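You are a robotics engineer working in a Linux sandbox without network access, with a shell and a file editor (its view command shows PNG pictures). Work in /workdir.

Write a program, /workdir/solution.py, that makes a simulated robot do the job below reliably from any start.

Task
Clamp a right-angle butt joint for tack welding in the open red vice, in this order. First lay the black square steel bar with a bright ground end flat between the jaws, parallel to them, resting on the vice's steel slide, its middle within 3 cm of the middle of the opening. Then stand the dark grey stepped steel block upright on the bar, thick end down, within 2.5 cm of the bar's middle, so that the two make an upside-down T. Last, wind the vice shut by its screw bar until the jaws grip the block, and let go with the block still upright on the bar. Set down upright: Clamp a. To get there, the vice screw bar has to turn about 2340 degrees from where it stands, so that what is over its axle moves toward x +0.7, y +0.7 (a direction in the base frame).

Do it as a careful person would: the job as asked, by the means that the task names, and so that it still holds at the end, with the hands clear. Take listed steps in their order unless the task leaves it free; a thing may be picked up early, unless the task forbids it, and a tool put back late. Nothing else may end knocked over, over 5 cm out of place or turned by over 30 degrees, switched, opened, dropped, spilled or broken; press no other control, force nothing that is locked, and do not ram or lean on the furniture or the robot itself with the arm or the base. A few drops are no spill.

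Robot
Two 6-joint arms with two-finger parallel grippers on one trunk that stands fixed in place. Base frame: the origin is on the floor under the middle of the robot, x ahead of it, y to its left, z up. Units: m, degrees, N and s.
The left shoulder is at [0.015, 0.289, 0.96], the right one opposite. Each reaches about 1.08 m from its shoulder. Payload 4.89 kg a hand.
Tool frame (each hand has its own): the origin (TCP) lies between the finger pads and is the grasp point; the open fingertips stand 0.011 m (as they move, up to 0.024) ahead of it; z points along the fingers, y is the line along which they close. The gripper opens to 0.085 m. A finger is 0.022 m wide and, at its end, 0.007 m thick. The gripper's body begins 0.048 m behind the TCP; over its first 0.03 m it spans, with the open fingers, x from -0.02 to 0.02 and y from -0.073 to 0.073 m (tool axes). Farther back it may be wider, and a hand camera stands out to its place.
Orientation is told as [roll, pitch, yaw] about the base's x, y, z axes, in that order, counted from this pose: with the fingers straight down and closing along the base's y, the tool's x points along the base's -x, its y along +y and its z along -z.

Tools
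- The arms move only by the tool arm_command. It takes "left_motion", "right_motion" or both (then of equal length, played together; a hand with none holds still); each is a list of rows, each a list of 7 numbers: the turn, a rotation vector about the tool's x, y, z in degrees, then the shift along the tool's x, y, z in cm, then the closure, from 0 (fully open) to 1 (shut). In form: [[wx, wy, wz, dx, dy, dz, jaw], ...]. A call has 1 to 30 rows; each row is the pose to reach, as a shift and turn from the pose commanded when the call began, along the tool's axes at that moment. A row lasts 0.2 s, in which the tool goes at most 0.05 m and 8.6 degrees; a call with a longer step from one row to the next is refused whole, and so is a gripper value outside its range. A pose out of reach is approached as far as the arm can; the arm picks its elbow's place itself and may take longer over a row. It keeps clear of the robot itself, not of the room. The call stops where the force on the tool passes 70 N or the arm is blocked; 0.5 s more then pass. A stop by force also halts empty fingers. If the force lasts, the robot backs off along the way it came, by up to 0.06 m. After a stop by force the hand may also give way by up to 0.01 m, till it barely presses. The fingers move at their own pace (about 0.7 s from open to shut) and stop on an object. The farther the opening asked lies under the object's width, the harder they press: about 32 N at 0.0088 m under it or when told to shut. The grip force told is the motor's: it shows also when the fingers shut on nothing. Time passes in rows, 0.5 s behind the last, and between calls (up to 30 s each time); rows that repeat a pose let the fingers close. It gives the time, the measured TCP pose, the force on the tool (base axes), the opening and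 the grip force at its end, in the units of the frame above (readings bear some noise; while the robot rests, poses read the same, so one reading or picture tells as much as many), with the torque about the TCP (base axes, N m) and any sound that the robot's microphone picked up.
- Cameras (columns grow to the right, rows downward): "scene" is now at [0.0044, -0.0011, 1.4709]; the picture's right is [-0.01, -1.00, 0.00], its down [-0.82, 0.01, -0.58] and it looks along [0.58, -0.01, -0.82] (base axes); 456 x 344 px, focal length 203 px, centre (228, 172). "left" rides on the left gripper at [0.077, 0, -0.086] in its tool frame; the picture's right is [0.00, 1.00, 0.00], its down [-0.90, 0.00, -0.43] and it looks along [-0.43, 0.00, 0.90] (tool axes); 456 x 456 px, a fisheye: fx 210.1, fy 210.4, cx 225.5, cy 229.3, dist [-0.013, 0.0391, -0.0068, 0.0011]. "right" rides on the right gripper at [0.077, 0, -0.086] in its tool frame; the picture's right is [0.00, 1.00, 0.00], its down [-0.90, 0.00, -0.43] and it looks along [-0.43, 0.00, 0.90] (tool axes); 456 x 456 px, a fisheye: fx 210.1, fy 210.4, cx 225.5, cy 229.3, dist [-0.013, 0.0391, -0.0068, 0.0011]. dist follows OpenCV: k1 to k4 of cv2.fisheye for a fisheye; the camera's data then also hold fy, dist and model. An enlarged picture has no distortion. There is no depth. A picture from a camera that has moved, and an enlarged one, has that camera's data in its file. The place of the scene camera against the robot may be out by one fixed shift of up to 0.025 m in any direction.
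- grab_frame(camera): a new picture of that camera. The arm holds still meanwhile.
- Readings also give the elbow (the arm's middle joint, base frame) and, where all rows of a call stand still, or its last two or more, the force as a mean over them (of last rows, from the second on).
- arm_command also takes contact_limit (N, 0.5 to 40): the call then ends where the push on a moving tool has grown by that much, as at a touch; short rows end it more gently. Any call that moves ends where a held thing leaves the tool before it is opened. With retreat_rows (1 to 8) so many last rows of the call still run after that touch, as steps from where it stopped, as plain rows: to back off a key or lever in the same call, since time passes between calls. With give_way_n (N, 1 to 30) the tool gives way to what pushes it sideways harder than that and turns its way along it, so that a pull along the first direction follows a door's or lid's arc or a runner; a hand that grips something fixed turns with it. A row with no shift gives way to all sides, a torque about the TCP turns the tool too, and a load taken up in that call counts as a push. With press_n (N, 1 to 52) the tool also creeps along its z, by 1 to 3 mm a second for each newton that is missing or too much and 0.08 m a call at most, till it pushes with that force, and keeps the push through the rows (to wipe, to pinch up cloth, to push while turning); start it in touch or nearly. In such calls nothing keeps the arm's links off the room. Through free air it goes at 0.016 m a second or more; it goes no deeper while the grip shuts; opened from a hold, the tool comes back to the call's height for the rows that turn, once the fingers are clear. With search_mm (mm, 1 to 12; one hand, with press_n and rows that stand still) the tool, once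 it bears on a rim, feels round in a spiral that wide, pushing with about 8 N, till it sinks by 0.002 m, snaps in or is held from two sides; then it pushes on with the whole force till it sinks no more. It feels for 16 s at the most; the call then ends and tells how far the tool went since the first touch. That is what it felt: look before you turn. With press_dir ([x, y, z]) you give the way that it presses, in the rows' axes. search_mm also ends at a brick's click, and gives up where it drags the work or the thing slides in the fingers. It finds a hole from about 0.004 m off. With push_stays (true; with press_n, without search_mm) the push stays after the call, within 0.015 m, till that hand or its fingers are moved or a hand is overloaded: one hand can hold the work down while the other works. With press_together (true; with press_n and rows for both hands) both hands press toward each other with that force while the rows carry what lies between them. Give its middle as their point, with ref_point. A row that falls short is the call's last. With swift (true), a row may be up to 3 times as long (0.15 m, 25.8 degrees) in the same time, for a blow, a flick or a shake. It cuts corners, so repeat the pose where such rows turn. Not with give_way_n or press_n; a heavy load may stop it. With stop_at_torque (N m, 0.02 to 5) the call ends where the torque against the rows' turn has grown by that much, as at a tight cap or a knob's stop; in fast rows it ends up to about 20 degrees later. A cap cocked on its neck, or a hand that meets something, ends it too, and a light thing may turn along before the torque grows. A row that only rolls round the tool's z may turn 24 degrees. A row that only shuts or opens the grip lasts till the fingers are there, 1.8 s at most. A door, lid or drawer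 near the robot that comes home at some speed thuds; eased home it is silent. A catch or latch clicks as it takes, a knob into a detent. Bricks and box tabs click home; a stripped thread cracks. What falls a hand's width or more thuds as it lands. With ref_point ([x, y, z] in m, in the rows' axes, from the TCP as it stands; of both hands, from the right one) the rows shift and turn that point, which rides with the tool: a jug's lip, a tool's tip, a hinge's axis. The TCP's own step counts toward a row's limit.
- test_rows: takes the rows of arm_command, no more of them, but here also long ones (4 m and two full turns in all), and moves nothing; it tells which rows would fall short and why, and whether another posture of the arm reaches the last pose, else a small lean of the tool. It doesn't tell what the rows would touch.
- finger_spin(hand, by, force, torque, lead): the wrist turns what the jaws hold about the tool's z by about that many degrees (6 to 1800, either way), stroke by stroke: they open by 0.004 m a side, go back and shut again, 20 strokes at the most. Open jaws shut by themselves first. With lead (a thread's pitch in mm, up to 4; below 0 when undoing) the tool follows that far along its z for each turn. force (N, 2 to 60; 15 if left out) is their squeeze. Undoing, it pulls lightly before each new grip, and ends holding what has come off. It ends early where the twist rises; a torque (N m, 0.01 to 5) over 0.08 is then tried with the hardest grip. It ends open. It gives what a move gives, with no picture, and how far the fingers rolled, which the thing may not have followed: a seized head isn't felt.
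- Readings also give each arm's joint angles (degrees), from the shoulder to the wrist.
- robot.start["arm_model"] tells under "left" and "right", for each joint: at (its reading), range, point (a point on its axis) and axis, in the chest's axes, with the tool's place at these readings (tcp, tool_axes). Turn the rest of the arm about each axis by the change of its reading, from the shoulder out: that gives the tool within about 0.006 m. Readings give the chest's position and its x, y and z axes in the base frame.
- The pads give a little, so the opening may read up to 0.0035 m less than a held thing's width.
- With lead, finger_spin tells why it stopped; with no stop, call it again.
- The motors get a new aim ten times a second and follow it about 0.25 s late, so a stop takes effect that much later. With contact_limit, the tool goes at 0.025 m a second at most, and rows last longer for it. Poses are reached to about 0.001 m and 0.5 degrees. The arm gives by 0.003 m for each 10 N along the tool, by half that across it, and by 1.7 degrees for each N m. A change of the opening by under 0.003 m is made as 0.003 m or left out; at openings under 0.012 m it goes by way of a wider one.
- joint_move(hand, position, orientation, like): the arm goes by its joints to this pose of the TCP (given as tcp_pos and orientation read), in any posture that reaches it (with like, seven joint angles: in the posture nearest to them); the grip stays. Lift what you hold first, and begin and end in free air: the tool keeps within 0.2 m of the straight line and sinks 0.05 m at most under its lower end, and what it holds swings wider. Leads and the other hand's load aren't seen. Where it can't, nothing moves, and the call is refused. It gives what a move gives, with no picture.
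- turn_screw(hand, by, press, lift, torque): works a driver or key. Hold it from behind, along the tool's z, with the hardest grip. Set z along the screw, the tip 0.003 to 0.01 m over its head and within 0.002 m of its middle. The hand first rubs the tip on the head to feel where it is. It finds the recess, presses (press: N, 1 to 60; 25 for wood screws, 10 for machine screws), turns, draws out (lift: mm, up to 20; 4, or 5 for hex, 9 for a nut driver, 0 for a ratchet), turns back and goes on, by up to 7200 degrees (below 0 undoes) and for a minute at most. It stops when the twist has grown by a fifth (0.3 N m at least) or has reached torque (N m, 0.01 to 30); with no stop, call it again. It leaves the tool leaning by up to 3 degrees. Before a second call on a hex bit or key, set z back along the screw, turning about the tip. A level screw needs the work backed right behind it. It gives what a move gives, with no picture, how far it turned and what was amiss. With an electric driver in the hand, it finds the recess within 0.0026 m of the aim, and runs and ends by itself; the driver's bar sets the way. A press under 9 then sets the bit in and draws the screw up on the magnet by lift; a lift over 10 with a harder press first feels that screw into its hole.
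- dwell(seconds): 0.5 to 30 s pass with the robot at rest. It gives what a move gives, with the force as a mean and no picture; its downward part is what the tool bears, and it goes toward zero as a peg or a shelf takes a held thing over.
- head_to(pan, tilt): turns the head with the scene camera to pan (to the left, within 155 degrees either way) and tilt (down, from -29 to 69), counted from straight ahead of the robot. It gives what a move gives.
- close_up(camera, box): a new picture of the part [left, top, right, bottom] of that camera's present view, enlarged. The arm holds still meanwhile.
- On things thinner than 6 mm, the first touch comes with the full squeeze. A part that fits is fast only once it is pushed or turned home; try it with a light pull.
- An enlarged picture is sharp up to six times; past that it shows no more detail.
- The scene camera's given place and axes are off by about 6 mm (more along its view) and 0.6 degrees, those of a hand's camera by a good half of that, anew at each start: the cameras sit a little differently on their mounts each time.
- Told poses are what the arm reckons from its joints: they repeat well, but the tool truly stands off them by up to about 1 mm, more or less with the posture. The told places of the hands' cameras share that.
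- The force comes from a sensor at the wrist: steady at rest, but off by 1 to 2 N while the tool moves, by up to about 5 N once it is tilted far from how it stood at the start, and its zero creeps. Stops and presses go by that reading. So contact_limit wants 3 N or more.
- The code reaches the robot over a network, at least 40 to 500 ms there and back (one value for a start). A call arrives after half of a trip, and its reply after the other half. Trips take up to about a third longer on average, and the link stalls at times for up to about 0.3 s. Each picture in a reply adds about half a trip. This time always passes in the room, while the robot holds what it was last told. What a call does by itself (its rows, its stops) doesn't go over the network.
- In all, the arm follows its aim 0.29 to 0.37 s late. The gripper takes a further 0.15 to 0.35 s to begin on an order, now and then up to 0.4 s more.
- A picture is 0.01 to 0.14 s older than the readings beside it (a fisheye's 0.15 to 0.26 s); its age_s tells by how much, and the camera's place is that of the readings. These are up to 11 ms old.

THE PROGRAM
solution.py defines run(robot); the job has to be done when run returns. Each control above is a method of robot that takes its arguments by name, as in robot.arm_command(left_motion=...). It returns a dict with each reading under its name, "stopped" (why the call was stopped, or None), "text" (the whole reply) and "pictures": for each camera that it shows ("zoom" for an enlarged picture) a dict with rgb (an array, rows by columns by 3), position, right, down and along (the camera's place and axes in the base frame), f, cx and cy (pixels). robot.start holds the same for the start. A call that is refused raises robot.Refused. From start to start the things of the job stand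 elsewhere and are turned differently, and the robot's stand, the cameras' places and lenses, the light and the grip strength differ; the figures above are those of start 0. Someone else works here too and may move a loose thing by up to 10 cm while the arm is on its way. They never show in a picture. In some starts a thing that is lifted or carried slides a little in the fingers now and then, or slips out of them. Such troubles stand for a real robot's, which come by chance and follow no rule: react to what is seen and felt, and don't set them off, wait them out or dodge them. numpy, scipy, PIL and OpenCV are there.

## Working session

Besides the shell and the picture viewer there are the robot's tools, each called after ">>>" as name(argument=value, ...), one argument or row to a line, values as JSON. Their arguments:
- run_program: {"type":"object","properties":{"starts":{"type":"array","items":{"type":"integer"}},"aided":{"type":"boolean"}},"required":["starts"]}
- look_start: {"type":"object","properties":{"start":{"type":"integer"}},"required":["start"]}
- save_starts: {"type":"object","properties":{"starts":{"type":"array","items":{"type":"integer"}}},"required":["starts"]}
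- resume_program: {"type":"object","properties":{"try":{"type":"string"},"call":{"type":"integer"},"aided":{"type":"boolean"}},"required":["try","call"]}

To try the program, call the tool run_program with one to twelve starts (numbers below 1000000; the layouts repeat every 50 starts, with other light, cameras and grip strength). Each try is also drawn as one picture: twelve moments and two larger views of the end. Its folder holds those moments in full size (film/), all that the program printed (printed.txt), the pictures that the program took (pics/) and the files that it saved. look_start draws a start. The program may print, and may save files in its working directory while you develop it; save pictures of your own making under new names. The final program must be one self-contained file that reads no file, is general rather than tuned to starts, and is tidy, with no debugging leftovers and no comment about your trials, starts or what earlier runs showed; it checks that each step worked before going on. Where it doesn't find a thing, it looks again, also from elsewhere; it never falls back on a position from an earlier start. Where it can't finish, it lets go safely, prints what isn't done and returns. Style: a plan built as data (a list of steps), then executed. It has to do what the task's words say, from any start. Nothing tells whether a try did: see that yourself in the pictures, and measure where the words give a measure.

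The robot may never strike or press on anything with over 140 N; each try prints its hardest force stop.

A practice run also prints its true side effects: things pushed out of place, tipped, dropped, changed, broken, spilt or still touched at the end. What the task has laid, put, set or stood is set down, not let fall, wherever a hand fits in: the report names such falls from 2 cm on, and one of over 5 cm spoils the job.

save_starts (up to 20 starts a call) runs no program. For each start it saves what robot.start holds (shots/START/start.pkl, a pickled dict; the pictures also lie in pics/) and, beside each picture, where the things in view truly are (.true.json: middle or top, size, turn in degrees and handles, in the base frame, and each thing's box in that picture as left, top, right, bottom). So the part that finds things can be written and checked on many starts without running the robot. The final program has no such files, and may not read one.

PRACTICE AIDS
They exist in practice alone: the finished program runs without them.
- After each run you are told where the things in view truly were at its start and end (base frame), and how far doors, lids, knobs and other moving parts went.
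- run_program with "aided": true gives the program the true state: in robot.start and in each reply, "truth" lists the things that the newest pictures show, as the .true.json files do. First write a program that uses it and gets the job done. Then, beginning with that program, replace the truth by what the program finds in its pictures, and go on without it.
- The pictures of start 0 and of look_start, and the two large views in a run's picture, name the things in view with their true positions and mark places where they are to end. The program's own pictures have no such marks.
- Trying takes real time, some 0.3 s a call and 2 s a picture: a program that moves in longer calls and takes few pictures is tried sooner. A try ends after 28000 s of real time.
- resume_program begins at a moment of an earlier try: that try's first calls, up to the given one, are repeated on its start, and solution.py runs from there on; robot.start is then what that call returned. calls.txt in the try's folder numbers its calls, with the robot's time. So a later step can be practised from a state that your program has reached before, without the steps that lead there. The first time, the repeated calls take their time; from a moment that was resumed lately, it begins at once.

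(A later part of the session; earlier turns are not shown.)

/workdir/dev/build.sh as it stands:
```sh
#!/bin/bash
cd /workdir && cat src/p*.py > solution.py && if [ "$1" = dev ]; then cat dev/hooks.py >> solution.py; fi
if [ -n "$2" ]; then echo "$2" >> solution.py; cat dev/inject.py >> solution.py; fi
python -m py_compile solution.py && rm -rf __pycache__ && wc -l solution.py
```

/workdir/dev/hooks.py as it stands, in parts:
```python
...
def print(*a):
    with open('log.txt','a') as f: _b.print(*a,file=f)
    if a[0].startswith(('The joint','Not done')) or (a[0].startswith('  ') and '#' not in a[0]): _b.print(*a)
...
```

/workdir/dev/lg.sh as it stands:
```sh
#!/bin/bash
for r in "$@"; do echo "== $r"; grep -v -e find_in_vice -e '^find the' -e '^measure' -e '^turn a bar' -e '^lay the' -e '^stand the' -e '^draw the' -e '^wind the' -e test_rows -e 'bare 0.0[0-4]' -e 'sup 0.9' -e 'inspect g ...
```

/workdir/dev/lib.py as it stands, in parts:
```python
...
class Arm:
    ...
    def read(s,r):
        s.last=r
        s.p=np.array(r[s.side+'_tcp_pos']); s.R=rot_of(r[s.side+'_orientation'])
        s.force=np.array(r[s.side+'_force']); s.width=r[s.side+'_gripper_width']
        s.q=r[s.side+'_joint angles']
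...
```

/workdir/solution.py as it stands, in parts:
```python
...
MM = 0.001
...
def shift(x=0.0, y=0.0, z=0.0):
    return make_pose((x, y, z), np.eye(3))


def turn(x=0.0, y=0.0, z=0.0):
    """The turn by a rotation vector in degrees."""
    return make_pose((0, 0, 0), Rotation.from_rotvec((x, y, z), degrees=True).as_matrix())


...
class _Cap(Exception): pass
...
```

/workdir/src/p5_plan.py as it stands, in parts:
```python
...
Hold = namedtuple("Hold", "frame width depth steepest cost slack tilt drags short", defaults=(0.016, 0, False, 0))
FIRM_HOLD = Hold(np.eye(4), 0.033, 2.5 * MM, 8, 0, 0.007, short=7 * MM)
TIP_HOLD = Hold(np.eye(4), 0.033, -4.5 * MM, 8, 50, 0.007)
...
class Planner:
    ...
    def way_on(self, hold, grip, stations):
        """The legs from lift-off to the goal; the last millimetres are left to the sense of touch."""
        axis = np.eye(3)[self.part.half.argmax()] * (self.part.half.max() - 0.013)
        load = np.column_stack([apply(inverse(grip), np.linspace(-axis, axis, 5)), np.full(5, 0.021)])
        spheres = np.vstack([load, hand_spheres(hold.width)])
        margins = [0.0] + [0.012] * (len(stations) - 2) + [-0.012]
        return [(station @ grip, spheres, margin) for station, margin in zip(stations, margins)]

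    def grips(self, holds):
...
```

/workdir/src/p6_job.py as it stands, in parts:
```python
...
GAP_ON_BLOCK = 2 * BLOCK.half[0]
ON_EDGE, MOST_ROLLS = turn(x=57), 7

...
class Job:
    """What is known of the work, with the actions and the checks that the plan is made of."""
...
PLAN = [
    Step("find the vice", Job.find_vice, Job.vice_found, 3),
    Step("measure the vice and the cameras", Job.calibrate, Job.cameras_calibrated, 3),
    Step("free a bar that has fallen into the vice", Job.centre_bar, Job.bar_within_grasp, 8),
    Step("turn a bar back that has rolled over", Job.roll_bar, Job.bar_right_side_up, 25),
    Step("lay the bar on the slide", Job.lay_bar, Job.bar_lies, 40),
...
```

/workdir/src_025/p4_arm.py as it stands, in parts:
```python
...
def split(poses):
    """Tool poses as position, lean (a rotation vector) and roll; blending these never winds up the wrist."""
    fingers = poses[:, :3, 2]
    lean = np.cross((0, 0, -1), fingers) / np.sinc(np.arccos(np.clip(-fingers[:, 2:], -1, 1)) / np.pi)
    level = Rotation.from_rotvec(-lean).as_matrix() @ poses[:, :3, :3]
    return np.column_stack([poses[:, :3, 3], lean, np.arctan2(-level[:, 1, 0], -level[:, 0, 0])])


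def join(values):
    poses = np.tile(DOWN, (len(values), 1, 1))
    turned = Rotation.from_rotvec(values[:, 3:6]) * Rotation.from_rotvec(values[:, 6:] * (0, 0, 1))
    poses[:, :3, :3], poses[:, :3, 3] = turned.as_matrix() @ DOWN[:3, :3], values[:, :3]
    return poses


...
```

```bash
cd /workdir; dev/lg.sh 027_start111 027_start115 027_start120 027_start121
```

```text
== 027_start111
t76 c51 vice 10 (558.6,-91.1,846.4 h-45 t0) gap 71.8 sup 0.84
t104 c68 survey 4 {'block': '(97.2,311.5,-81.0 h74 t0)', 'bar': '(163.7,370.7,-108.0 h90 t0)'}
t118 c70 plan bar right h86 lean37 hold(18,33,3,t14) via(210,120) hi5 goal(210,120) c105
t157 c74 pick bar d [-1.3 -0.8  0. ] sup 0.72
t160 c77 pick bar d [-0.1 -0.1  0. ] sup 0.81
  the fingers did not close squarely on the bar
t235 c118 survey 4 {'block': '(97.1,311.5,-81.0 h73 t0)', 'bar': '(162.9,370.9,-108.0 h89 t0)'}
t248 c120 plan bar right h84 lean47 hold(34,33,3,t14) via(270,30) hi5 goal(270,30) c147
t288 c124 pick bar d [-2.  -1.8  0. ] sup 0.76
t291 c127 pick bar d [1.6 1.7 0. ] sup 0.86
t291 c127 likeness 0.97
  the fingers did not close squarely on the bar
t367 c168 survey 4 {'block': '(97.1,311.4,-81.0 h73 t0)', 'bar': '(162.8,370.9,-108.0 h89 t0)'}
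t379 c170 plan bar left h-91 lean14 hold(0,33,3,t14) via(150,210) hi146 goal(150,210) c18
t418 c174 pick bar d [ 0.5 -0.5  0. ] sup 0.76
t421 c177 pick bar d [-0.3  0.2  0. ] sup 0.71
t421 c177 likeness 0.94
t432 c183 picked bar 0.0357 22.7
t446 c187 lower 3.6 [-0.1 -0.5 -4.2] 0.0336
t460 c194 plan bar left h89 lean0 hold(0,33,2,t0) via(90,150) hi146 goal(-36,-0) c-13
t479 c201 likeness 0.96
t490 c207 picked bar 0.0329 22.3
t493 c208 STOP at (89.7,150.0,-56.9 h-90 t180) [ 1.   0.4 -1.2] 0.0
  stopped in row 8 (left hand): the held thing left the tool
t555 c243 survey 4 {'block': '(97.1,311.2,-81.0 h73 t0)', 'bar': '(128.4,182.1,-108.0 h90 t0)'}
t568 c245 plan bar left h90 lean0 hold(0,33,2,t0) via(90,150) hi146 goal(-36,-0) c-14
t588 c252 likeness 0.96
t598 c258 picked bar 0.0329 22.9
t611 c263 lower 0.5 [ 1.   0.2 -7.3] 0.0329
t634 c279 inspect gap 71.8 {'bar': '(-35.5,1.4,-47.3 h91 t1)'}
t646 c283 lower -0.3 [1.2 0.1 0.5] 0.0262
t670 c297 inspect gap 71.8 {'bar': '(-51.4,0.6,-47.1 h90 t1)'}
t679 c301 plan block left h73 lean0 hold(0,36,0,t0) via(90,150) hi180 goal(-51,1) c-4
t712 c314 picked block 0.036 22.7
t730 c319 lower 3.5 [ 0.6  0.  -5.4] 0.036
t751 c334 inspect gap 71.8 {'bar': '(-51.8,0.3,-46.7 h90 t0)', 'block': '(-49.8,-0.1,12.3 h1 t0)'}
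t903 c369 inspect gap 32.0 {'bar': '(-11.1,0.8,-46.9 h90 t1)', 'block': '(-15.6,0.0,12.7 h0 t0)'}
The joint is clamped.
t912 c372 end
== 027_start115
t68 c53 vice 10 (522.5,-126.5,845.9 h-45 t0) gap 71.7 sup 0.73
t91 c70 survey 4 {'block': '(76.7,474.3,-81.0 h14 t0)', 'bar': '(161.1,231.6,-108.0 h90 t0)'}
t104 c72 plan bar left h90 lean0 hold(0,33,2,t0) via(90,150) hi146 goal(-36,0) c-12
t132 c85 picked bar 0.0327 24.7
t136 c87 STOP at (88.9,150.6,59.7 h-90 t180) [ 0.4  0.5 -0.1] 0.0
  stopped in row 5 (left hand): the held thing left the tool
t188 c122 survey 4 {'block': '(76.6,474.6,-81.0 h15 t0)', 'bar': '(147.5,151.0,-108.0 h90 t0)'}
t200 c124 plan bar left h-90 lean0 hold(0,33,2,t0) via(90,150) hi146 goal(-36,0) c-14
t217 c131 likeness 0.04
  the bar lies with another side up than before
t270 c166 survey 4 {'block': '(76.5,474.4,-81.0 h15 t0)', 'bar': '(147.5,150.8,-108.0 h90 t0)'}
t281 c168 plan bar left h90 lean0 hold(0,33,-5,t0) via(180,180) hi36 goal(180,180) c-17
t310 c175 likeness 0.11
t319 c181 picked bar 0.0333 24.3
  the left hand fell short of its goal
t393 c222 survey 4 {'block': '(76.6,474.6,-81.0 h15 t0)', 'bar': '(144.4,151.1,-108.0 h91 t0)'}
t404 c224 plan bar left h91 lean0 hold(0,33,2,t0) via(90,150) hi146 goal(-36,0) c-14
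t421 c231 likeness 0.08
  the bar lies with another side up than before
t473 c266 survey 4 {'block': '(76.6,474.5,-81.0 h15 t0)', 'bar': '(144.4,151.2,-108.0 h91 t0)'}
t484 c268 plan bar right h91 lean0 hold(0,33,-5,t0) via(210,180) hi36 goal(210,180) c-16
t512 c275 likeness 0.06
t521 c281 picked bar 0.0333 24.3
t525 c282 STOP at (185.2,153.3,-50.7 h-149 t145) [ 0.5 -1.4 -1.1] 0.0
  stopped in row 16 (right hand): the held thing left the tool
t576 c317 survey 4 {'block': '(76.6,474.4,-81.0 h15 t0)', 'bar': '(177.1,172.6,-108.0 h39 t0)'}
t588 c319 plan bar left h39 lean0 hold(0,33,2,t0) via(90,150) hi146 goal(-36,0) c-9
t607 c326 likeness 0.06
  the bar lies with another side up than before
t660 c361 survey 4 {'block': '(76.6,474.4,-81.0 h15 t0)', 'bar': '(177.3,172.6,-108.0 h39 t0)'}
t673 c363 plan bar right h-141 lean0 hold(0,33,-5,t0) via(210,120) hi36 goal(210,120) c-22
t696 c370 likeness 0.03
t705 c376 picked bar 0.0327 25.1
t715 c379 lower -3.7 [ 1.  -2.6 -8.5] 0.0327
t747 c400 survey 4 {'block': '(76.6,474.6,-81.0 h15 t0)', 'bar': '(210.0,110.5,-108.0 h-5 t0)'}
t759 c402 plan bar right h-5 lean0 hold(0,33,2,t0) via(90,150) hi146 goal(-36,0) c-5
t777 c409 likeness 0.29
  the bar lies with another side up than before
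t830 c444 survey 4 {'block': '(76.6,474.5,-81.0 h15 t0)', 'bar': '(209.7,110.4,-108.0 h-5 t0)'}
t842 c446 plan bar right h175 lean0 hold(0,33,-5,t0) via(270,30) hi36 goal(270,30) c-28
t857 c453 likeness 0.27
t866 c459 picked bar 0.0327 24.6
t877 c462 lower -3.7 [ 0.9 -1.7 -8.9] 0.0327
t906 c482 survey 4 {'block': '(76.7,474.4,-81.0 h15 t0)', 'bar': '(261.3,23.0,-108.0 h-50 t0)'}
t918 c484 plan bar right h-50 lean0 hold(0,33,2,t0) via(210,0) hi146 goal(-36,0) c-6
t935 c491 likeness 0.95
t944 c497 picked bar 0.0327 25.6
t946 c498 STOP at (250.2,17.2,-57.4 h121 t180) [ 0.2 -0.4 -0.7] 0.0
  stopped in row 5 (right hand): the held thing left the tool
t999 c533 survey 4 {'block': '(76.8,474.6,-81.0 h14 t0)', 'bar': '(259.9,22.0,-108.0 h-50 t0)'}
t1011 c535 plan bar right h-50 lean0 hold(0,33,2,t0) via(210,0) hi146 goal(-36,0) c-6
t1028 c542 likeness 0.95
t1037 c548 picked bar 0.0327 25.0
t1040 c549 STOP at (215.9,2.3,-57.2 h95 t180) [-0.1 -0.3 -0.8] 0.0
  stopped in row 9 (right hand): the held thing left the tool
t1096 c584 survey 4 {'block': '(76.6,474.6,-81.0 h15 t0)', 'bar': '(244.8,14.4,-108.0 h-62 t0)'}
t1109 c586 plan bar right h118 lean0 hold(0,33,2,t0) via(210,0) hi146 goal(-36,0) c-8
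t1124 c593 likeness 0.88
t1133 c599 picked bar 0.0333 25.3
t1136 c600 STOP at (210.8,-0.1,-56.9 h-90 t180) [-0.1 -0.4 -0.8] 0.0
  stopped in row 8 (right hand): the held thing left the tool
t1189 c635 survey 4 {'bar': '(192.5,0.3,-108.0 h-80 t0)', 'block': '(76.6,474.8,-81.0 h14 t0)'}
t1201 c637 plan bar right h-80 lean0 hold(0,33,2,t0) via(210,0) hi146 goal(-36,0) c-10
t1219 c644 likeness -0.07
  the bar lies with another side up than before
t1273 c679 survey 4 {'block': '(76.6,474.6,-81.0 h15 t0)', 'bar': '(192.8,0.4,-108.0 h-80 t0)'}
t1285 c681 plan bar right h100 lean0 hold(0,33,-5,t0) via(210,0) hi36 goal(210,0) c-31
t1304 c688 likeness -0.05
t1313 c694 picked bar 0.0327 24.9
t1317 c695 STOP at (195.8,-16.7,-54.0 h-40 t132) [ 0.7 -1.8 -2.1] 0.0
  stopped in row 16 (right hand): the held thing left the tool
t1371 c730 survey 4 {'block': '(76.6,474.4,-81.0 h15 t0)', 'bar': '(227.0,28.7,-108.0 h-48 t0)'}
t1382 c732 plan bar right h-48 lean0 hold(0,33,2,t0) via(210,30) hi146 goal(-36,0) c-8
t1400 c739 likeness 0.95
t1408 c745 picked bar 0.0327 24.9
t1414 c747 STOP at (75.0,5.3,59.1 h90 t180) [-0.3 -0.6 -0.8] 0.0
  stopped in row 11 (right hand): the held thing left the tool
t1468 c782 survey 4 {'block': '(76.8,474.5,-81.0 h15 t0)', 'bar': '(154.0,10.6,-108.0 h-90 t0)'}
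t1478 c784 plan bar right h90 lean14 hold(0,33,3,t14) via(210,0) hi30 goal(210,0) c42
t1494 c788 pick bar d [ 0.9 -0.4  0. ] sup 0.80
t1496 c791 pick bar d [-0.1 -0.6  0. ] sup 0.70
t1496 c791 likeness 0.87
t1506 c797 picked bar 0.0351 25.0
t1513 c800 lower 2.1 [ 0.  -0.6 -5.6] 0.0345
t1523 c807 plan bar right h-90 lean0 hold(0,33,2,t0) via(210,0) hi146 goal(-36,0) c-11
t1540 c814 likeness 0.96
t1548 c820 picked bar 0.0327 24.7
t1550 c821 STOP at (209.5,0.5,-57.4 h90 t180) [-0.5 -0.7 -0.7] 0.0
  stopped in row 4 (right hand): the held thing left the tool
t1603 c856 survey 4 {'block': '(76.6,474.8,-81.0 h15 t0)', 'bar': '(209.3,-0.2,-108.0 h-90 t0)'}
t1615 c858 plan bar right h90 lean0 hold(0,33,2,t0) via(210,0) hi146 goal(-36,0) c-11
t1630 c865 likeness 0.91
t1639 c871 picked bar 0.0333 25.1
t1650 c876 lower 0.1 [-0.7  0.2 -6.5] 0.0327
t1680 c895 inspect gap 71.7 {'bar': '(-36.6,1.5,-46.6 h-90 t0)'}
t1690 c899 lower -0.8 [ 0.5 -0.1  1.3] 0.0261
t1711 c913 inspect gap 71.7 {'bar': '(-53.7,0.4,-46.7 h-89 t1)'}
t1720 c917 plan block left h15 lean0 hold(0,36,0,t0) via(90,150) hi180 goal(-51,0) c-1
t1743 c930 picked block 0.036 24.6
t1758 c935 lower 5.7 [ 0.2 -0.5 -4. ] 0.036
t1777 c950 inspect gap 71.7 {'bar': '(-53.7,0.5,-46.5 h-89 t1)', 'block': '(-50.9,0.7,13.0 h1 t0)'}
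t1920 c985 inspect gap 31.7 {'bar': '(-13.8,0.5,-45.8 h-89 t1)', 'block': '(-16.7,0.7,13.2 h-0 t0)'}
The joint is clamped.
t1928 c988 end
== 027_start120
t66 c51 vice 10 (593.2,-126.4,845.2 h-45 t0) gap 71.3 sup 0.76
t92 c68 survey 4 {'block': '(41.0,336.4,-81.0 h-143 t0)', 'bar': '(151.6,106.8,-108.0 h91 t0)'}
t105 c70 plan bar right h-89 lean0 hold(0,33,2,t0) via(90,150) hi147 goal(-36,-0) c-13
t123 c77 pick bar d [-0.2 -0.1  0. ] sup 0.89
t133 c83 picked bar 0.0328 24.7
t135 c84 STOP at (90.9,149.0,-57.6 h90 t179) [-0.1 -0.5 -0.3] 0.0
  stopped in row 7 (right hand): the held thing left the tool
t193 c119 survey 4 {'block': '(40.7,336.3,-81.0 h-143 t0)', 'bar': '(136.6,118.3,-108.0 h97 t0)'}
t204 c121 plan bar left h97 lean0 hold(0,33,2,t0) via(90,150) hi147 goal(-36,-0) c-14
t222 c128 likeness 0.87
t230 c134 picked bar 0.0328 25.0
t234 c136 STOP at (90.6,149.9,52.5 h-90 t180) [ 0.3 -0.7 -0.6] 0.0
  stopped in row 4 (left hand): the held thing left the tool
t292 c171 survey 4 {'block': '(41.0,336.4,-81.0 h-143 t0)', 'bar': '(89.8,150.2,-108.0 h91 t0)'}
t304 c173 plan bar left h91 lean0 hold(0,33,2,t0) via(90,150) hi147 goal(-36,-0) c-16
t322 c180 likeness 0.88
t331 c186 picked bar 0.0328 24.6
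t343 c191 lower 0.2 [-0.2 -0.2 -5.7] 0.0328
t363 c207 inspect gap 71.3 {'bar': '(-36.7,-0.2,-46.3 h90 t0)'}
t374 c211 lower -1.2 [ 0.7 -0.4  1. ] 0.0265
t396 c225 inspect gap 71.3 {'bar': '(-50.6,-0.4,-46.5 h89 t1)'}
t405 c229 plan block left h37 lean0 hold(0,36,0,t0) via(90,150) hi180 goal(-50,-0) c-5
t430 c242 picked block 0.036 24.7
t443 c246 lower 12.6 [ 0.7 -0.7 -4. ] 0.036
t462 c261 inspect gap 71.3 {'bar': '(-50.4,-0.5,-46.2 h89 t1)', 'block': '(-52.2,-0.5,13.6 h-179 t0)'}
t608 c296 inspect gap 31.8 {'bar': '(-9.7,-0.2,-46.7 h89 t1)', 'block': '(-16.6,-0.7,13.9 h-180 t0)'}
The joint is clamped.
t615 c299 end
== 027_start121
t79 c51 vice 10 (593.1,-126.7,845.7 h-45 t0) gap 71.5 sup 0.82
t108 c68 survey 4 {'block': '(83.6,306.5,-81.0 h-112 t0)', 'bar': '(161.9,161.8,-108.0 h90 t0)'}
t123 c70 plan bar right h-90 lean0 hold(0,33,2,t0) via(90,150) hi146 goal(-36,0) c-13
t155 c83 picked bar 0.0328 21.1
t161 c85 STOP at (56.9,30.3,58.9 h90 t180) [ 0.2  0.1 -0.1] 0.0
  stopped in row 10 (right hand): the held thing left the tool
t226 c120 survey 4 {'block': '(83.8,306.3,-81.0 h-112 t0)'}
t263 c137 survey 8 {'block': '(83.6,306.2,-81.0 h-112 t0)'}
t316 c170 stray 8 bar (52.0,110.3,-100.4 h71 t14)
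t316 c170 survey 8 {'bar': '(52.0,110.3,-100.4 h71 t14)', 'block': '(83.6,306.2,-81.0 h-112 t0)'}
t356 c174 plan bar left h-108 lean9 hold(0,33,6,t0) via(90,180) hi30 goal(90,180) c-26
t380 c181 likeness 0.93
t392 c187 picked bar 0.0328 20.7
t394 c188 STOP at (65.7,137.7,-53.3 h72 t176) [ 0.3  0.4 -0.1] 0.0
  stopped in row 5 (left hand): the held thing left the tool
t460 c223 survey 4 {'block': '(83.6,306.3,-81.0 h-112 t0)'}
t498 c240 survey 8 {'block': '(83.5,306.3,-81.0 h-112 t0)'}
t551 c273 stray 8 bar (51.5,109.8,-100.4 h72 t14)
t551 c273 survey 8 {'bar': '(51.5,109.8,-100.4 h72 t14)', 'block': '(83.5,306.3,-81.0 h-112 t0)'}
t590 c277 plan bar left h-107 lean9 hold(0,33,6,t0) via(90,180) hi30 goal(90,180) c-26
t614 c284 likeness 0.93
t625 c290 picked bar 0.0328 20.5
t634 c293 lower -0.1 [-0.5  0.3 -5.3] 0.0328
t648 c300 plan bar left h-107 lean0 hold(0,33,2,t0) via(90,150) hi146 goal(-36,0) c-14
t668 c307 likeness 0.96
t679 c313 picked bar 0.0328 20.7
t693 c318 lower 0.3 [-1.   0.8 -5.1] 0.0328
t720 c334 inspect gap 71.5 {'bar': '(-36.4,2.1,-46.3 h90 t1)'}
t732 c338 lower -1.1 [0.  0.7 1.1] 0.026
t757 c352 inspect gap 71.5 {'bar': '(-50.4,0.4,-46.6 h90 t1)'}
t767 c356 plan block left h68 lean0 hold(0,36,0,t0) via(90,150) hi180 goal(-50,0) c-4
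t800 c369 picked block 0.0359 21.2
t816 c374 lower 0.4 [ 0.4  0.4 -5.3] 0.0359
t839 c389 inspect gap 71.5 {'bar': '(-50.4,0.3,-46.3 h90 t1)', 'block': '(-51.4,1.5,13.8 h-179 t1)'}
t1007 c432 inspect gap 32.2 {'bar': '(-10.3,0.4,-46.2 h90 t1)', 'block': '(-16.4,1.5,14.3 h-180 t0)'}
The joint is clamped.
t1016 c435 end
```

```bash
cd /workdir; dev/lg.sh 027_start123
```

```text
== 027_start123
t78 c53 vice 10 (592.8,-126.9,846.0 h-45 t0) gap 71.5 sup 0.88
t109 c70 survey 4 {'block': '(9.9,399.2,-81.0 h-174 t0)', 'bar': '(153.9,431.3,-108.0 h90 t0)'}
t123 c72 plan bar right h-90 lean45 hold(0,33,-5,t0) via(150,210) hi30 goal(150,210) c48
t155 c85 picked bar 0.0329 42.8
t159 c86 STOP at (151.2,230.4,-56.7 h90 t135) [ 0.6 -0.9 -1.5] 0.0
  stopped in row 13 (right hand): the held thing left the tool
t222 c121 survey 4 {'block': '(9.9,399.3,-81.0 h-174 t0)', 'bar': '(154.1,308.2,-108.0 h92 t0)'}
t234 c123 plan bar right h-88 lean8 hold(0,33,2,t0) via(90,150) hi146 goal(-36,-0) c3
t253 c130 likeness 0.90
t263 c136 picked bar 0.0329 41.9
t266 c137 STOP at (128.1,242.9,-57.8 h91 t172) [ 0.6  0.  -0.3] 0.0
  stopped in row 7 (right hand): the held thing left the tool
t329 c172 survey 4 {'block': '(9.8,399.0,-81.0 h-174 t0)', 'bar': '(183.9,306.2,-108.0 h94 t0)'}
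t340 c174 plan bar right h94 lean16 hold(0,33,6,t0) via(150,210) hi30 goal(150,210) c-13
t361 c181 likeness -0.05
t372 c187 picked bar 0.0329 42.6
t381 c190 lower 0.7 [ 0.  -0.3 -4.4] 0.0329
t394 c197 plan bar right h94 lean0 hold(0,33,2,t0) via(90,150) hi146 goal(-36,-0) c-13
t412 c204 likeness -0.07
  the bar lies with another side up than before
t475 c239 survey 4 {'block': '(10.0,399.4,-81.0 h-174 t0)', 'bar': '(149.9,211.6,-108.0 h94 t0)'}
t490 c241 plan bar right h94 lean0 hold(0,33,-5,t0) via(210,150) hi36 goal(210,150) c-14
t515 c248 likeness -0.09
t526 c254 picked bar 0.0329 43.2
t538 c257 lower -3.4 [ 0.4 -1.2 -7.8] 0.0329
t569 c277 survey 4 {'block': '(10.1,399.2,-81.0 h-174 t0)', 'bar': '(210.7,139.8,-108.0 h3 t0)'}
t582 c279 plan bar right h3 lean0 hold(0,33,2,t0) via(90,150) hi146 goal(-36,-0) c-6
t602 c286 likeness 0.01
  the bar lies with another side up than before
t664 c321 survey 4 {'block': '(9.9,399.3,-81.0 h-174 t0)', 'bar': '(210.7,139.7,-108.0 h3 t0)'}
t678 c323 plan bar right h-177 lean0 hold(0,33,-5,t0) via(240,30) hi36 goal(240,30) c-27
t697 c330 likeness 0.12
t708 c336 picked bar 0.0329 43.2
t710 c337 STOP at (212.3,130.8,-43.9 h0 t176) [ 1.5 -0.2  0.3] 0.0
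  stopped in row 5 (right hand): the held thing left the tool
t773 c372 survey 4 {'block': '(10.0,399.4,-81.0 h-174 t0)', 'bar': '(212.2,140.2,-108.0 h4 t0)'}
t784 c374 plan bar right h4 lean0 hold(0,33,2,t0) via(90,150) hi146 goal(-36,-0) c-6
t804 c381 pick bar d [0. 0. 0.] sup 0.00
  the bar is not where it was seen
t865 c416 survey 4 {'block': '(10.0,399.1,-81.0 h-174 t0)', 'bar': '(222.4,61.4,-108.0 h6 t0)'}
t878 c418 plan bar right h6 lean0 hold(0,33,2,t0) via(210,60) hi146 goal(-36,-0) c-4
t896 c425 likeness 0.05
  the bar lies with another side up than before
t958 c460 survey 4 {'block': '(9.9,399.4,-81.0 h-174 t0)', 'bar': '(222.4,61.3,-108.0 h6 t0)'}
t972 c462 plan bar right h-174 lean0 hold(0,33,-5,t0) via(210,30) hi36 goal(210,30) c-31
t994 c469 likeness 0.12
t1005 c475 picked bar 0.0329 42.7
t1007 c476 STOP at (220.7,58.1,-44.5 h3 t176) [ 0.9 -0.4  1.6] 0.0
  stopped in row 5 (right hand): the held thing left the tool
t1070 c511 survey 4 {'block': '(10.0,399.2,-81.0 h-174 t0)', 'bar': '(222.4,60.6,-108.0 h7 t0)'}
t1082 c513 plan bar right h7 lean0 hold(0,33,2,t0) via(210,60) hi146 goal(-36,-0) c-4
t1103 c520 likeness 0.03
  the bar lies with another side up than before
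t1164 c555 survey 4 {'block': '(9.9,399.2,-81.0 h-174 t0)', 'bar': '(222.4,60.6,-108.0 h7 t0)'}
t1178 c557 plan bar right h-173 lean0 hold(0,33,-5,t0) via(210,30) hi36 goal(210,30) c-31
t1200 c564 likeness 0.14
t1210 c570 picked bar 0.0329 42.8
t1212 c571 STOP at (219.3,55.2,-44.2 h2 t174) [ 0.  -0.5  1.4] 0.0
  stopped in row 5 (right hand): the held thing left the tool
t1277 c606 survey 4 {'block': '(9.9,399.2,-81.0 h-174 t0)', 'bar': '(222.3,60.6,-108.0 h7 t0)'}
t1291 c608 plan bar right h7 lean0 hold(0,33,2,t0) via(210,60) hi146 goal(-36,-0) c-4
t1310 c615 likeness 0.02
  the bar lies with another side up than before
t1372 c650 survey 4 {'block': '(9.9,399.3,-81.0 h-174 t0)', 'bar': '(222.1,60.6,-108.0 h7 t0)'}
t1385 c652 plan bar right h-173 lean0 hold(0,33,-5,t0) via(210,30) hi36 goal(210,30) c-31
t1407 c659 likeness 0.13
t1418 c665 picked bar 0.0329 42.7
t1428 c668 lower 0.9 [-1.4 -4.2 -5.4] 0.0329
t1463 c688 survey 4 {'block': '(9.9,399.2,-81.0 h-174 t0)', 'bar': '(222.2,42.1,-108.0 h-38 t0)'}
t1476 c690 plan bar right h-38 lean0 hold(0,33,2,t0) via(210,30) hi146 goal(-36,-0) c-7
t1494 c697 likeness 0.03
  the bar lies with another side up than before
t1556 c732 survey 4 {'block': '(9.9,399.4,-81.0 h-174 t0)', 'bar': '(222.2,42.3,-108.0 h-38 t0)'}
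t1567 c734 plan bar right h142 lean0 hold(0,33,-5,t0) via(210,30) hi36 goal(210,30) c-35
t1587 c741 likeness 0.03
t1598 c747 picked bar 0.0329 42.5
t1607 c750 lower 1.4 [ 0.3 -1.6 -6.7] 0.0329
t1642 c770 survey 4 {'block': '(9.9,399.5,-81.0 h-174 t0)', 'bar': '(221.0,44.8,-108.0 h-38 t0)'}
t1655 c772 plan bar right h-38 lean0 hold(0,33,2,t0) via(210,30) hi146 goal(-36,-0) c-7
t1672 c779 likeness 0.02
  the bar lies with another side up than before
t1733 c814 survey 4 {'block': '(9.9,399.5,-81.0 h-174 t0)', 'bar': '(220.8,44.7,-108.0 h-38 t0)'}
t1746 c816 plan bar right h142 lean0 hold(0,33,-5,t0) via(210,30) hi36 goal(210,30) c-35
t1766 c823 likeness 0.11
t1777 c829 picked bar 0.0331 42.6
t1786 c832 lower 1.6 [ 0.2 -1.4 -8. ] 0.0316
t1820 c852 survey 4 {'block': '(9.9,399.4,-81.0 h-174 t0)', 'bar': '(223.1,46.6,-108.0 h-37 t0)'}
t1831 c854 plan bar right h-37 lean0 hold(0,33,2,t0) via(210,30) hi146 goal(-36,-0) c-7
t1847 c861 likeness 0.01
  the bar lies with another side up than before
t1908 c896 survey 4 {'block': '(10.0,399.5,-81.0 h-174 t0)', 'bar': '(223.2,46.6,-108.0 h-37 t0)'}
t1921 c898 plan bar right h143 lean0 hold(0,33,-5,t0) via(240,30) hi36 goal(240,30) c-35
t1942 c905 likeness 0.07
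t1953 c911 picked bar 0.0329 42.9
t1963 c914 lower -3.7 [-0.9 -2.1 -7. ] 0.0329
t1998 c934 survey 4 {'block': '(9.8,399.2,-81.0 h-174 t0)', 'bar': '(233.8,19.8,-108.0 h-37 t0)'}
t2010 c936 plan bar right h-37 lean0 hold(0,33,2,t0) via(210,30) hi146 goal(-36,-0) c-7
t2031 c943 likeness 0.21
  the bar lies with another side up than before
t2091 c978 survey 4 {'block': '(10.0,399.3,-81.0 h-174 t0)', 'bar': '(233.9,19.8,-108.0 h-37 t0)'}
t2103 c980 plan bar right h143 lean0 hold(0,33,-5,t0) via(240,30) hi36 goal(240,30) c-35
t2125 c987 likeness 0.22
t2136 c993 picked bar 0.0329 43.2
t2146 c996 lower -3.6 [-0.8 -1.6 -6.6] 0.0329
t2182 c1016 survey 4 {'block': '(9.8,399.4,-81.0 h-174 t0)', 'bar': '(233.2,22.7,-108.0 h-38 t0)'}
t2194 c1018 plan bar right h-38 lean0 hold(0,33,2,t0) via(210,30) hi146 goal(-36,-0) c-7
t2212 c1025 likeness 0.94
t2222 c1031 picked bar 0.0329 42.6
t2226 c1032 STOP at (219.8,27.5,-57.2 h113 t180) [-0.4 -0.1  1.9] 0.0
  stopped in row 8 (right hand): the held thing left the tool
t2287 c1067 survey 4 {'block': '(10.0,399.2,-81.0 h-174 t0)', 'bar': '(230.6,23.5,-108.0 h-44 t0)'}
t2299 c1069 plan bar right h-44 lean0 hold(0,33,2,t0) via(210,30) hi146 goal(-36,-0) c-7
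t2316 c1076 likeness 0.92
t2326 c1082 picked bar 0.0329 42.7
t2340 c1087 lower -0.1 [-0.7  0.1 -3.3] 0.0329
t2374 c1106 inspect gap 71.5 {'bar': '(-36.2,-1.4,-46.7 h-90 t1)'}
t2386 c1110 lower -1.0 [-0.3 -0.2  0.7] 0.0264
t2410 c1124 inspect gap 71.5 {'bar': '(-52.0,1.1,-47.5 h-89 t1)'}
t2420 c1128 plan block left h6 lean0 hold(0,36,0,t0) via(90,150) hi180 goal(-51,1) c-5
t2446 c1141 bare 0.325
  the fingers did not close squarely on the block
t2476 c1158 inspect gap 71.5 {'bar': '(-52.1,1.2,-47.7 h-90 t1)'}
t2512 c1178 survey 4 {'bar': '(-52.1,1.2,-47.7 h-90 t1)', 'block': '(9.8,399.4,-81.0 h-174 t0)'}
t2522 c1180 plan block left h-174 lean0 hold(0,36,0,t0) via(90,150) hi180 goal(-51,1) c8
t2549 c1193 picked block 0.036 42.4
t2569 c1198 lower 0.0 [-0.2  0.5 -5.1] 0.036
t2591 c1213 inspect gap 71.5 {'bar': '(-51.8,1.1,-47.3 h-89 t1)', 'block': '(-48.6,2.1,12.9 h1 t0)'}
t2743 c1248 inspect gap 31.6 {'bar': '(-12.7,1.4,-47.2 h-88 t0)', 'block': '(-16.9,2.0,13.7 h-0 t1)'}
The joint is clamped.
t2751 c1251 end
```

```bash
cd /workdir/runs; python - <<'E'
import glob,re,collections
S=collections.defaultdict(lambda:[0,0,[]])
for d in sorted(glob.glob('019_*')+glob.glob('020_*')+glob.glob('025_*')+glob.glob('027_*')):
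    try: L=open(d+'/log.txt').read().split('\n')
    except: continue
    ev=[];cur=None;plan=None
    for l in L:
        m=re.search(r'plan (\w+) (\w+) .*hold\(([^)]*)\).* hi(-?\d+) goal\((-?\d+)',l)
        if m: plan=(m[1],m[3].split(',')[2],'vice' if int(m[5])<0 else 'roll' if m[4]=='36' else 'aside')
        if 'picked' in l: cur=plan
        elif cur and 'held thing left' in l or cur and 'slipped out' in l: ev.append((cur,None));cur=None
        elif cur and ' lower ' in l: ev.append((cur,float(l.split('lower')[1].split()[0])));cur=None
    slippery=any(e[1] is None or (e[0][0]=='block' and e[1]>2) for e in ev)
    if slippery:
        print(d,' '.join('%s%s%s:%s'%(e[0][0][:2],e[0][1],e[0][2][0],'X' if e[1] is None else e[1]) for e in ev))
        for k,v in ev:
            S[k][0]+=1; S[k][1]+=v is None
for k in sorted(S): print(k,S[k][:2])
E
```

```text
019_start11 ba6a:1.4 ba-5v:1.7 bl0v:3.6
019_start17 ba-5v:0.9 bl0v:5.8
019_start18 ba-5v:1.0 bl0v:2.4
019_start28 ba-5v:3.4 bl0v:2.8
019_start30 ba6a:-0.4 ba-5v:0.6 bl0v:3.8
019_start8 ba-5a:11.1 ba-5v:X ba-5r:X ba-5r:X ba-5r:X ba-5r:-2.2 ba-5v:2.3 bl0v:3.5
020_start53 ba-5v:0.9 bl0v:4.7
020_start72 ba-5a:0.5 ba-5v:X ba-5v:0.9 bl0v:6.6
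025_start101 ba-5v:X ba-5v:X ba-5r:-2.7 ba-5v:X ba-5v:3.4 bl0v:5.8
025_start103 ba-5v:X ba6a:0.7 ba-5r:X ba-5r:-2.7 ba-5v:2.1 bl0v:5.0
025_start104 ba-5v:X ba-5v:2.7 bl0v:X bl0v:3.7
025_start105 ba6a:0.3 ba-5v:X ba-5r:-3.6 ba-5v:X ba3a:4.3 ba-5v:X ba-5v:X ba-5v:0.9 bl0v:3.6
025_start106 ba3a:3.7 ba-5v:X ba3a:4.0 ba-5v:2.7 bl0v:3.8
025_start107 ba-5v:X ba-5v:X ba3a:2.2 ba-5r:-3.5 ba-5r:X ba-5r:-3.3 ba-5v:0.8 bl0v:0.7
025_start122 ba-5a:4.9 ba-5v:X ba-5v:X ba-5v:0.3 bl0v:3.6
027_start111 ba3a:3.6 ba2v:X ba2v:0.5 bl0v:3.5
027_start112 ba2v:1.7 bl0v:8.2
027_start114 ba2v:0.5 bl0v:35.1
027_start115 ba2v:X ba-5r:X ba-5r:-3.7 ba-5r:-3.7 ba2v:X ba2v:X ba2v:X ba-5r:X ba2v:X ba3a:2.1 ba2v:X ba2v:0.1 bl0v:5.7
027_start116 ba2v:0.5 bl0v:4.3
027_start119 ba2v:0.5 bl0v:26.7
027_start120 ba2v:X ba2v:X ba2v:0.2 bl0v:12.6
027_start121 ba2v:X ba6a:X ba6a:-0.1 ba2v:0.3 bl0v:0.4
027_start123 ba-5a:X ba2v:X ba6a:0.7 ba-5r:-3.4 ba-5r:X ba-5r:X ba-5r:X ba-5r:0.9 ba-5r:1.4 ba-5r:1.6 ba-5r:-3.7 ba-5r:-3.6 ba2v:X ba2v:-0.1 bl0v:0.0
('bar', '-5', 'aside') [4, 1]
('bar', '-5', 'roll') [24, 10]
('bar', '-5', 'vice') [31, 16]
('bar', '2', 'vice') [21, 12]
('bar', '3', 'aside') [6, 0]
('bar', '6', 'aside') [7, 1]
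('block', '0', 'vice') [25, 1]
```

View /workdir/runs/027_start123/film.png

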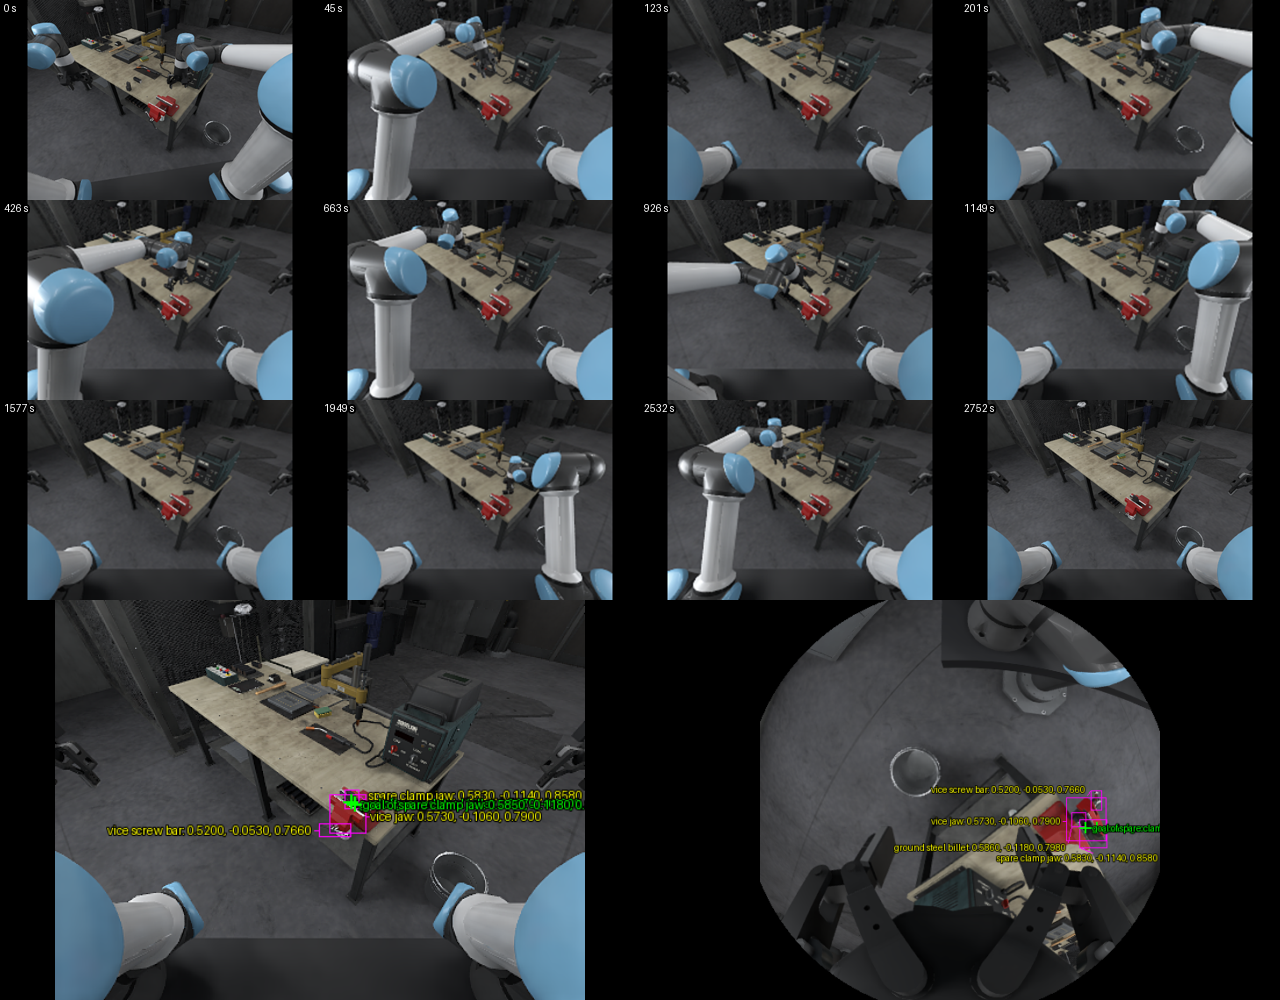

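```bash
cd /workdir; cp -r src src_027; python - <<'E'
p='/workdir/src/p5_plan.py'
s=open(p).read()
def sub(a,b):
    global s
    assert s.count(a)==1,a
    s=s.replace(a,b)
sub("FIRM_HOLD = Hold(np.eye(4), 0.033, 2.5 * MM, 8, 0, 0.007, short=7 * MM)","FIRM_HOLD = Hold(np.eye(4), 0.033, 8 * MM, 8, 0, 0.007, short=12.5 * MM)")
sub("""        margins = [0.0] + [0.012] * (len(stations) - 2) + [-0.012]
        return [(station @ grip, spheres, margin) for station, margin in zip(stations, margins)]""",
"""        margins = [0.0] + [0.012] * (len(stations) - 2) + [-0.012]
        stations = [*stations[:-1], shift(z=hold.short) @ stations[-1]]
        return [(station @ grip, spheres, margin) for station, margin in zip(stations, margins)]""")
open(p,'w').write(s)
p='/workdir/src/p6_job.py'
s=open(p).read()
sub("turn(x=57), 7","turn(x=57), 12")
open(p,'w').write(s)
E
dev/build.sh dev; cat >> solution.py <<'E'
def _stop(j): raise _Cap()
PLAN[5]=PLAN[5]._replace(action=_stop); PLAN[3]=PLAN[3]._replace(check=lambda j:True)
Job.check_markings=lambda j,m,b:None
E
cd dev; (python t6.py 15 20 21 23 1 3 > a.txt 2>&1 &) ; python t6.py 4 5 7 13 25 26 > b.txt 2>&1; sleep 15; cat a.txt b.txt | cut -c1-230
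```

```text
1482 solution.py
15 | bar: l h90 lean0 hold(0,33,8,t0) via(90,150) hi117 goal(-36,0) c-12 | block: l h16 lean0 hold(0,36,0,t0) via(90,150) hi150 goal(-50,0) c-1 15s
20 | bar: r h90 lean0 hold(0,33,8,t0) via(90,150) hi117 goal(-36,0) c-13 | block: l h37 lean0 hold(0,36,0,t0) via(90,150) hi150 goal(-50,0) c-5 16s
21 | bar: r h90 lean0 hold(0,33,8,t0) via(90,150) hi117 goal(-36,0) c-13 | block: l h67 lean0 hold(0,36,0,t0) via(90,150) hi150 goal(-50,0) c-5 16s
23 | ASIDE bar: r h-90 lean45 hold(0,33,-5,t0) via(150,210) hi-30 goal(150,210) c48 | bar: r h90 lean0 hold(0,33,8,t0) via(90,150) hi117 goal(-36,0) c-13 | block: l h7 lean0 hold(0,36,0,t0) via(90,150) hi150 goal(-50,0) c-4 26s
1 | bar: r h90 lean0 hold(0,33,8,t0) via(210,60) hi117 goal(-36,0) c-10 | block: l h-63 lean0 hold(0,36,0,t0) via(90,150) hi150 goal(-50,0) c-6 17s
3 | bar: r h90 lean0 hold(0,33,8,t0) via(150,150) hi117 goal(-36,0) c-10 | block: l h-83 lean0 hold(0,36,0,t0) via(90,150) hi150 goal(-50,0) c-8 19s
4 | bar: r h-90 lean8 hold(0,33,8,t0) via(90,150) hi117 goal(-36,0) c10 | block: r h138 lean0 hold(0,36,0,t0) via(90,150) hi150 goal(-50,0) c-6 16s
5 | ASIDE bar: r h-88 lean21 hold(0,33,3,t14) via(180,240) hi-30 goal(180,240) c39 | bar: r h90 lean0 hold(0,33,8,t0) via(90,150) hi117 goal(-36,0) c-11 | block: l h88 lean0 hold(0,36,0,t0) via(90,150) hi150 goal(-50,0) c0 29s
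7 | bar: r h90 lean0 hold(0,33,8,t0) via(210,30) hi117 goal(-36,0) c-11 | block: l h-21 lean8 hold(0,36,0,t0) via(90,150) hi150 goal(-50,0) c11 12s
13 | bar: r h-90 lean8 hold(0,33,8,t0) via(90,150) hi117 goal(-36,0) c22 | block: l h17 lean0 hold(0,36,0,t0) via(90,150) hi150 goal(-50,0) c-3 13s
25 | bar: r h90 lean8 hold(0,33,8,t0) via(180,120) hi117 goal(-36,0) c26 | block: r h144 lean0 hold(0,36,0,t0) via(90,150) hi150 goal(-50,0) c-12 18s
26 | bar: r h-90 lean8 hold(0,33,8,t0) via(90,150) hi117 goal(-36,0) c27 | block: l h62 lean0 hold(0,36,0,t0) via(90,150) hi150 goal(-50,0) c-3 15s
```

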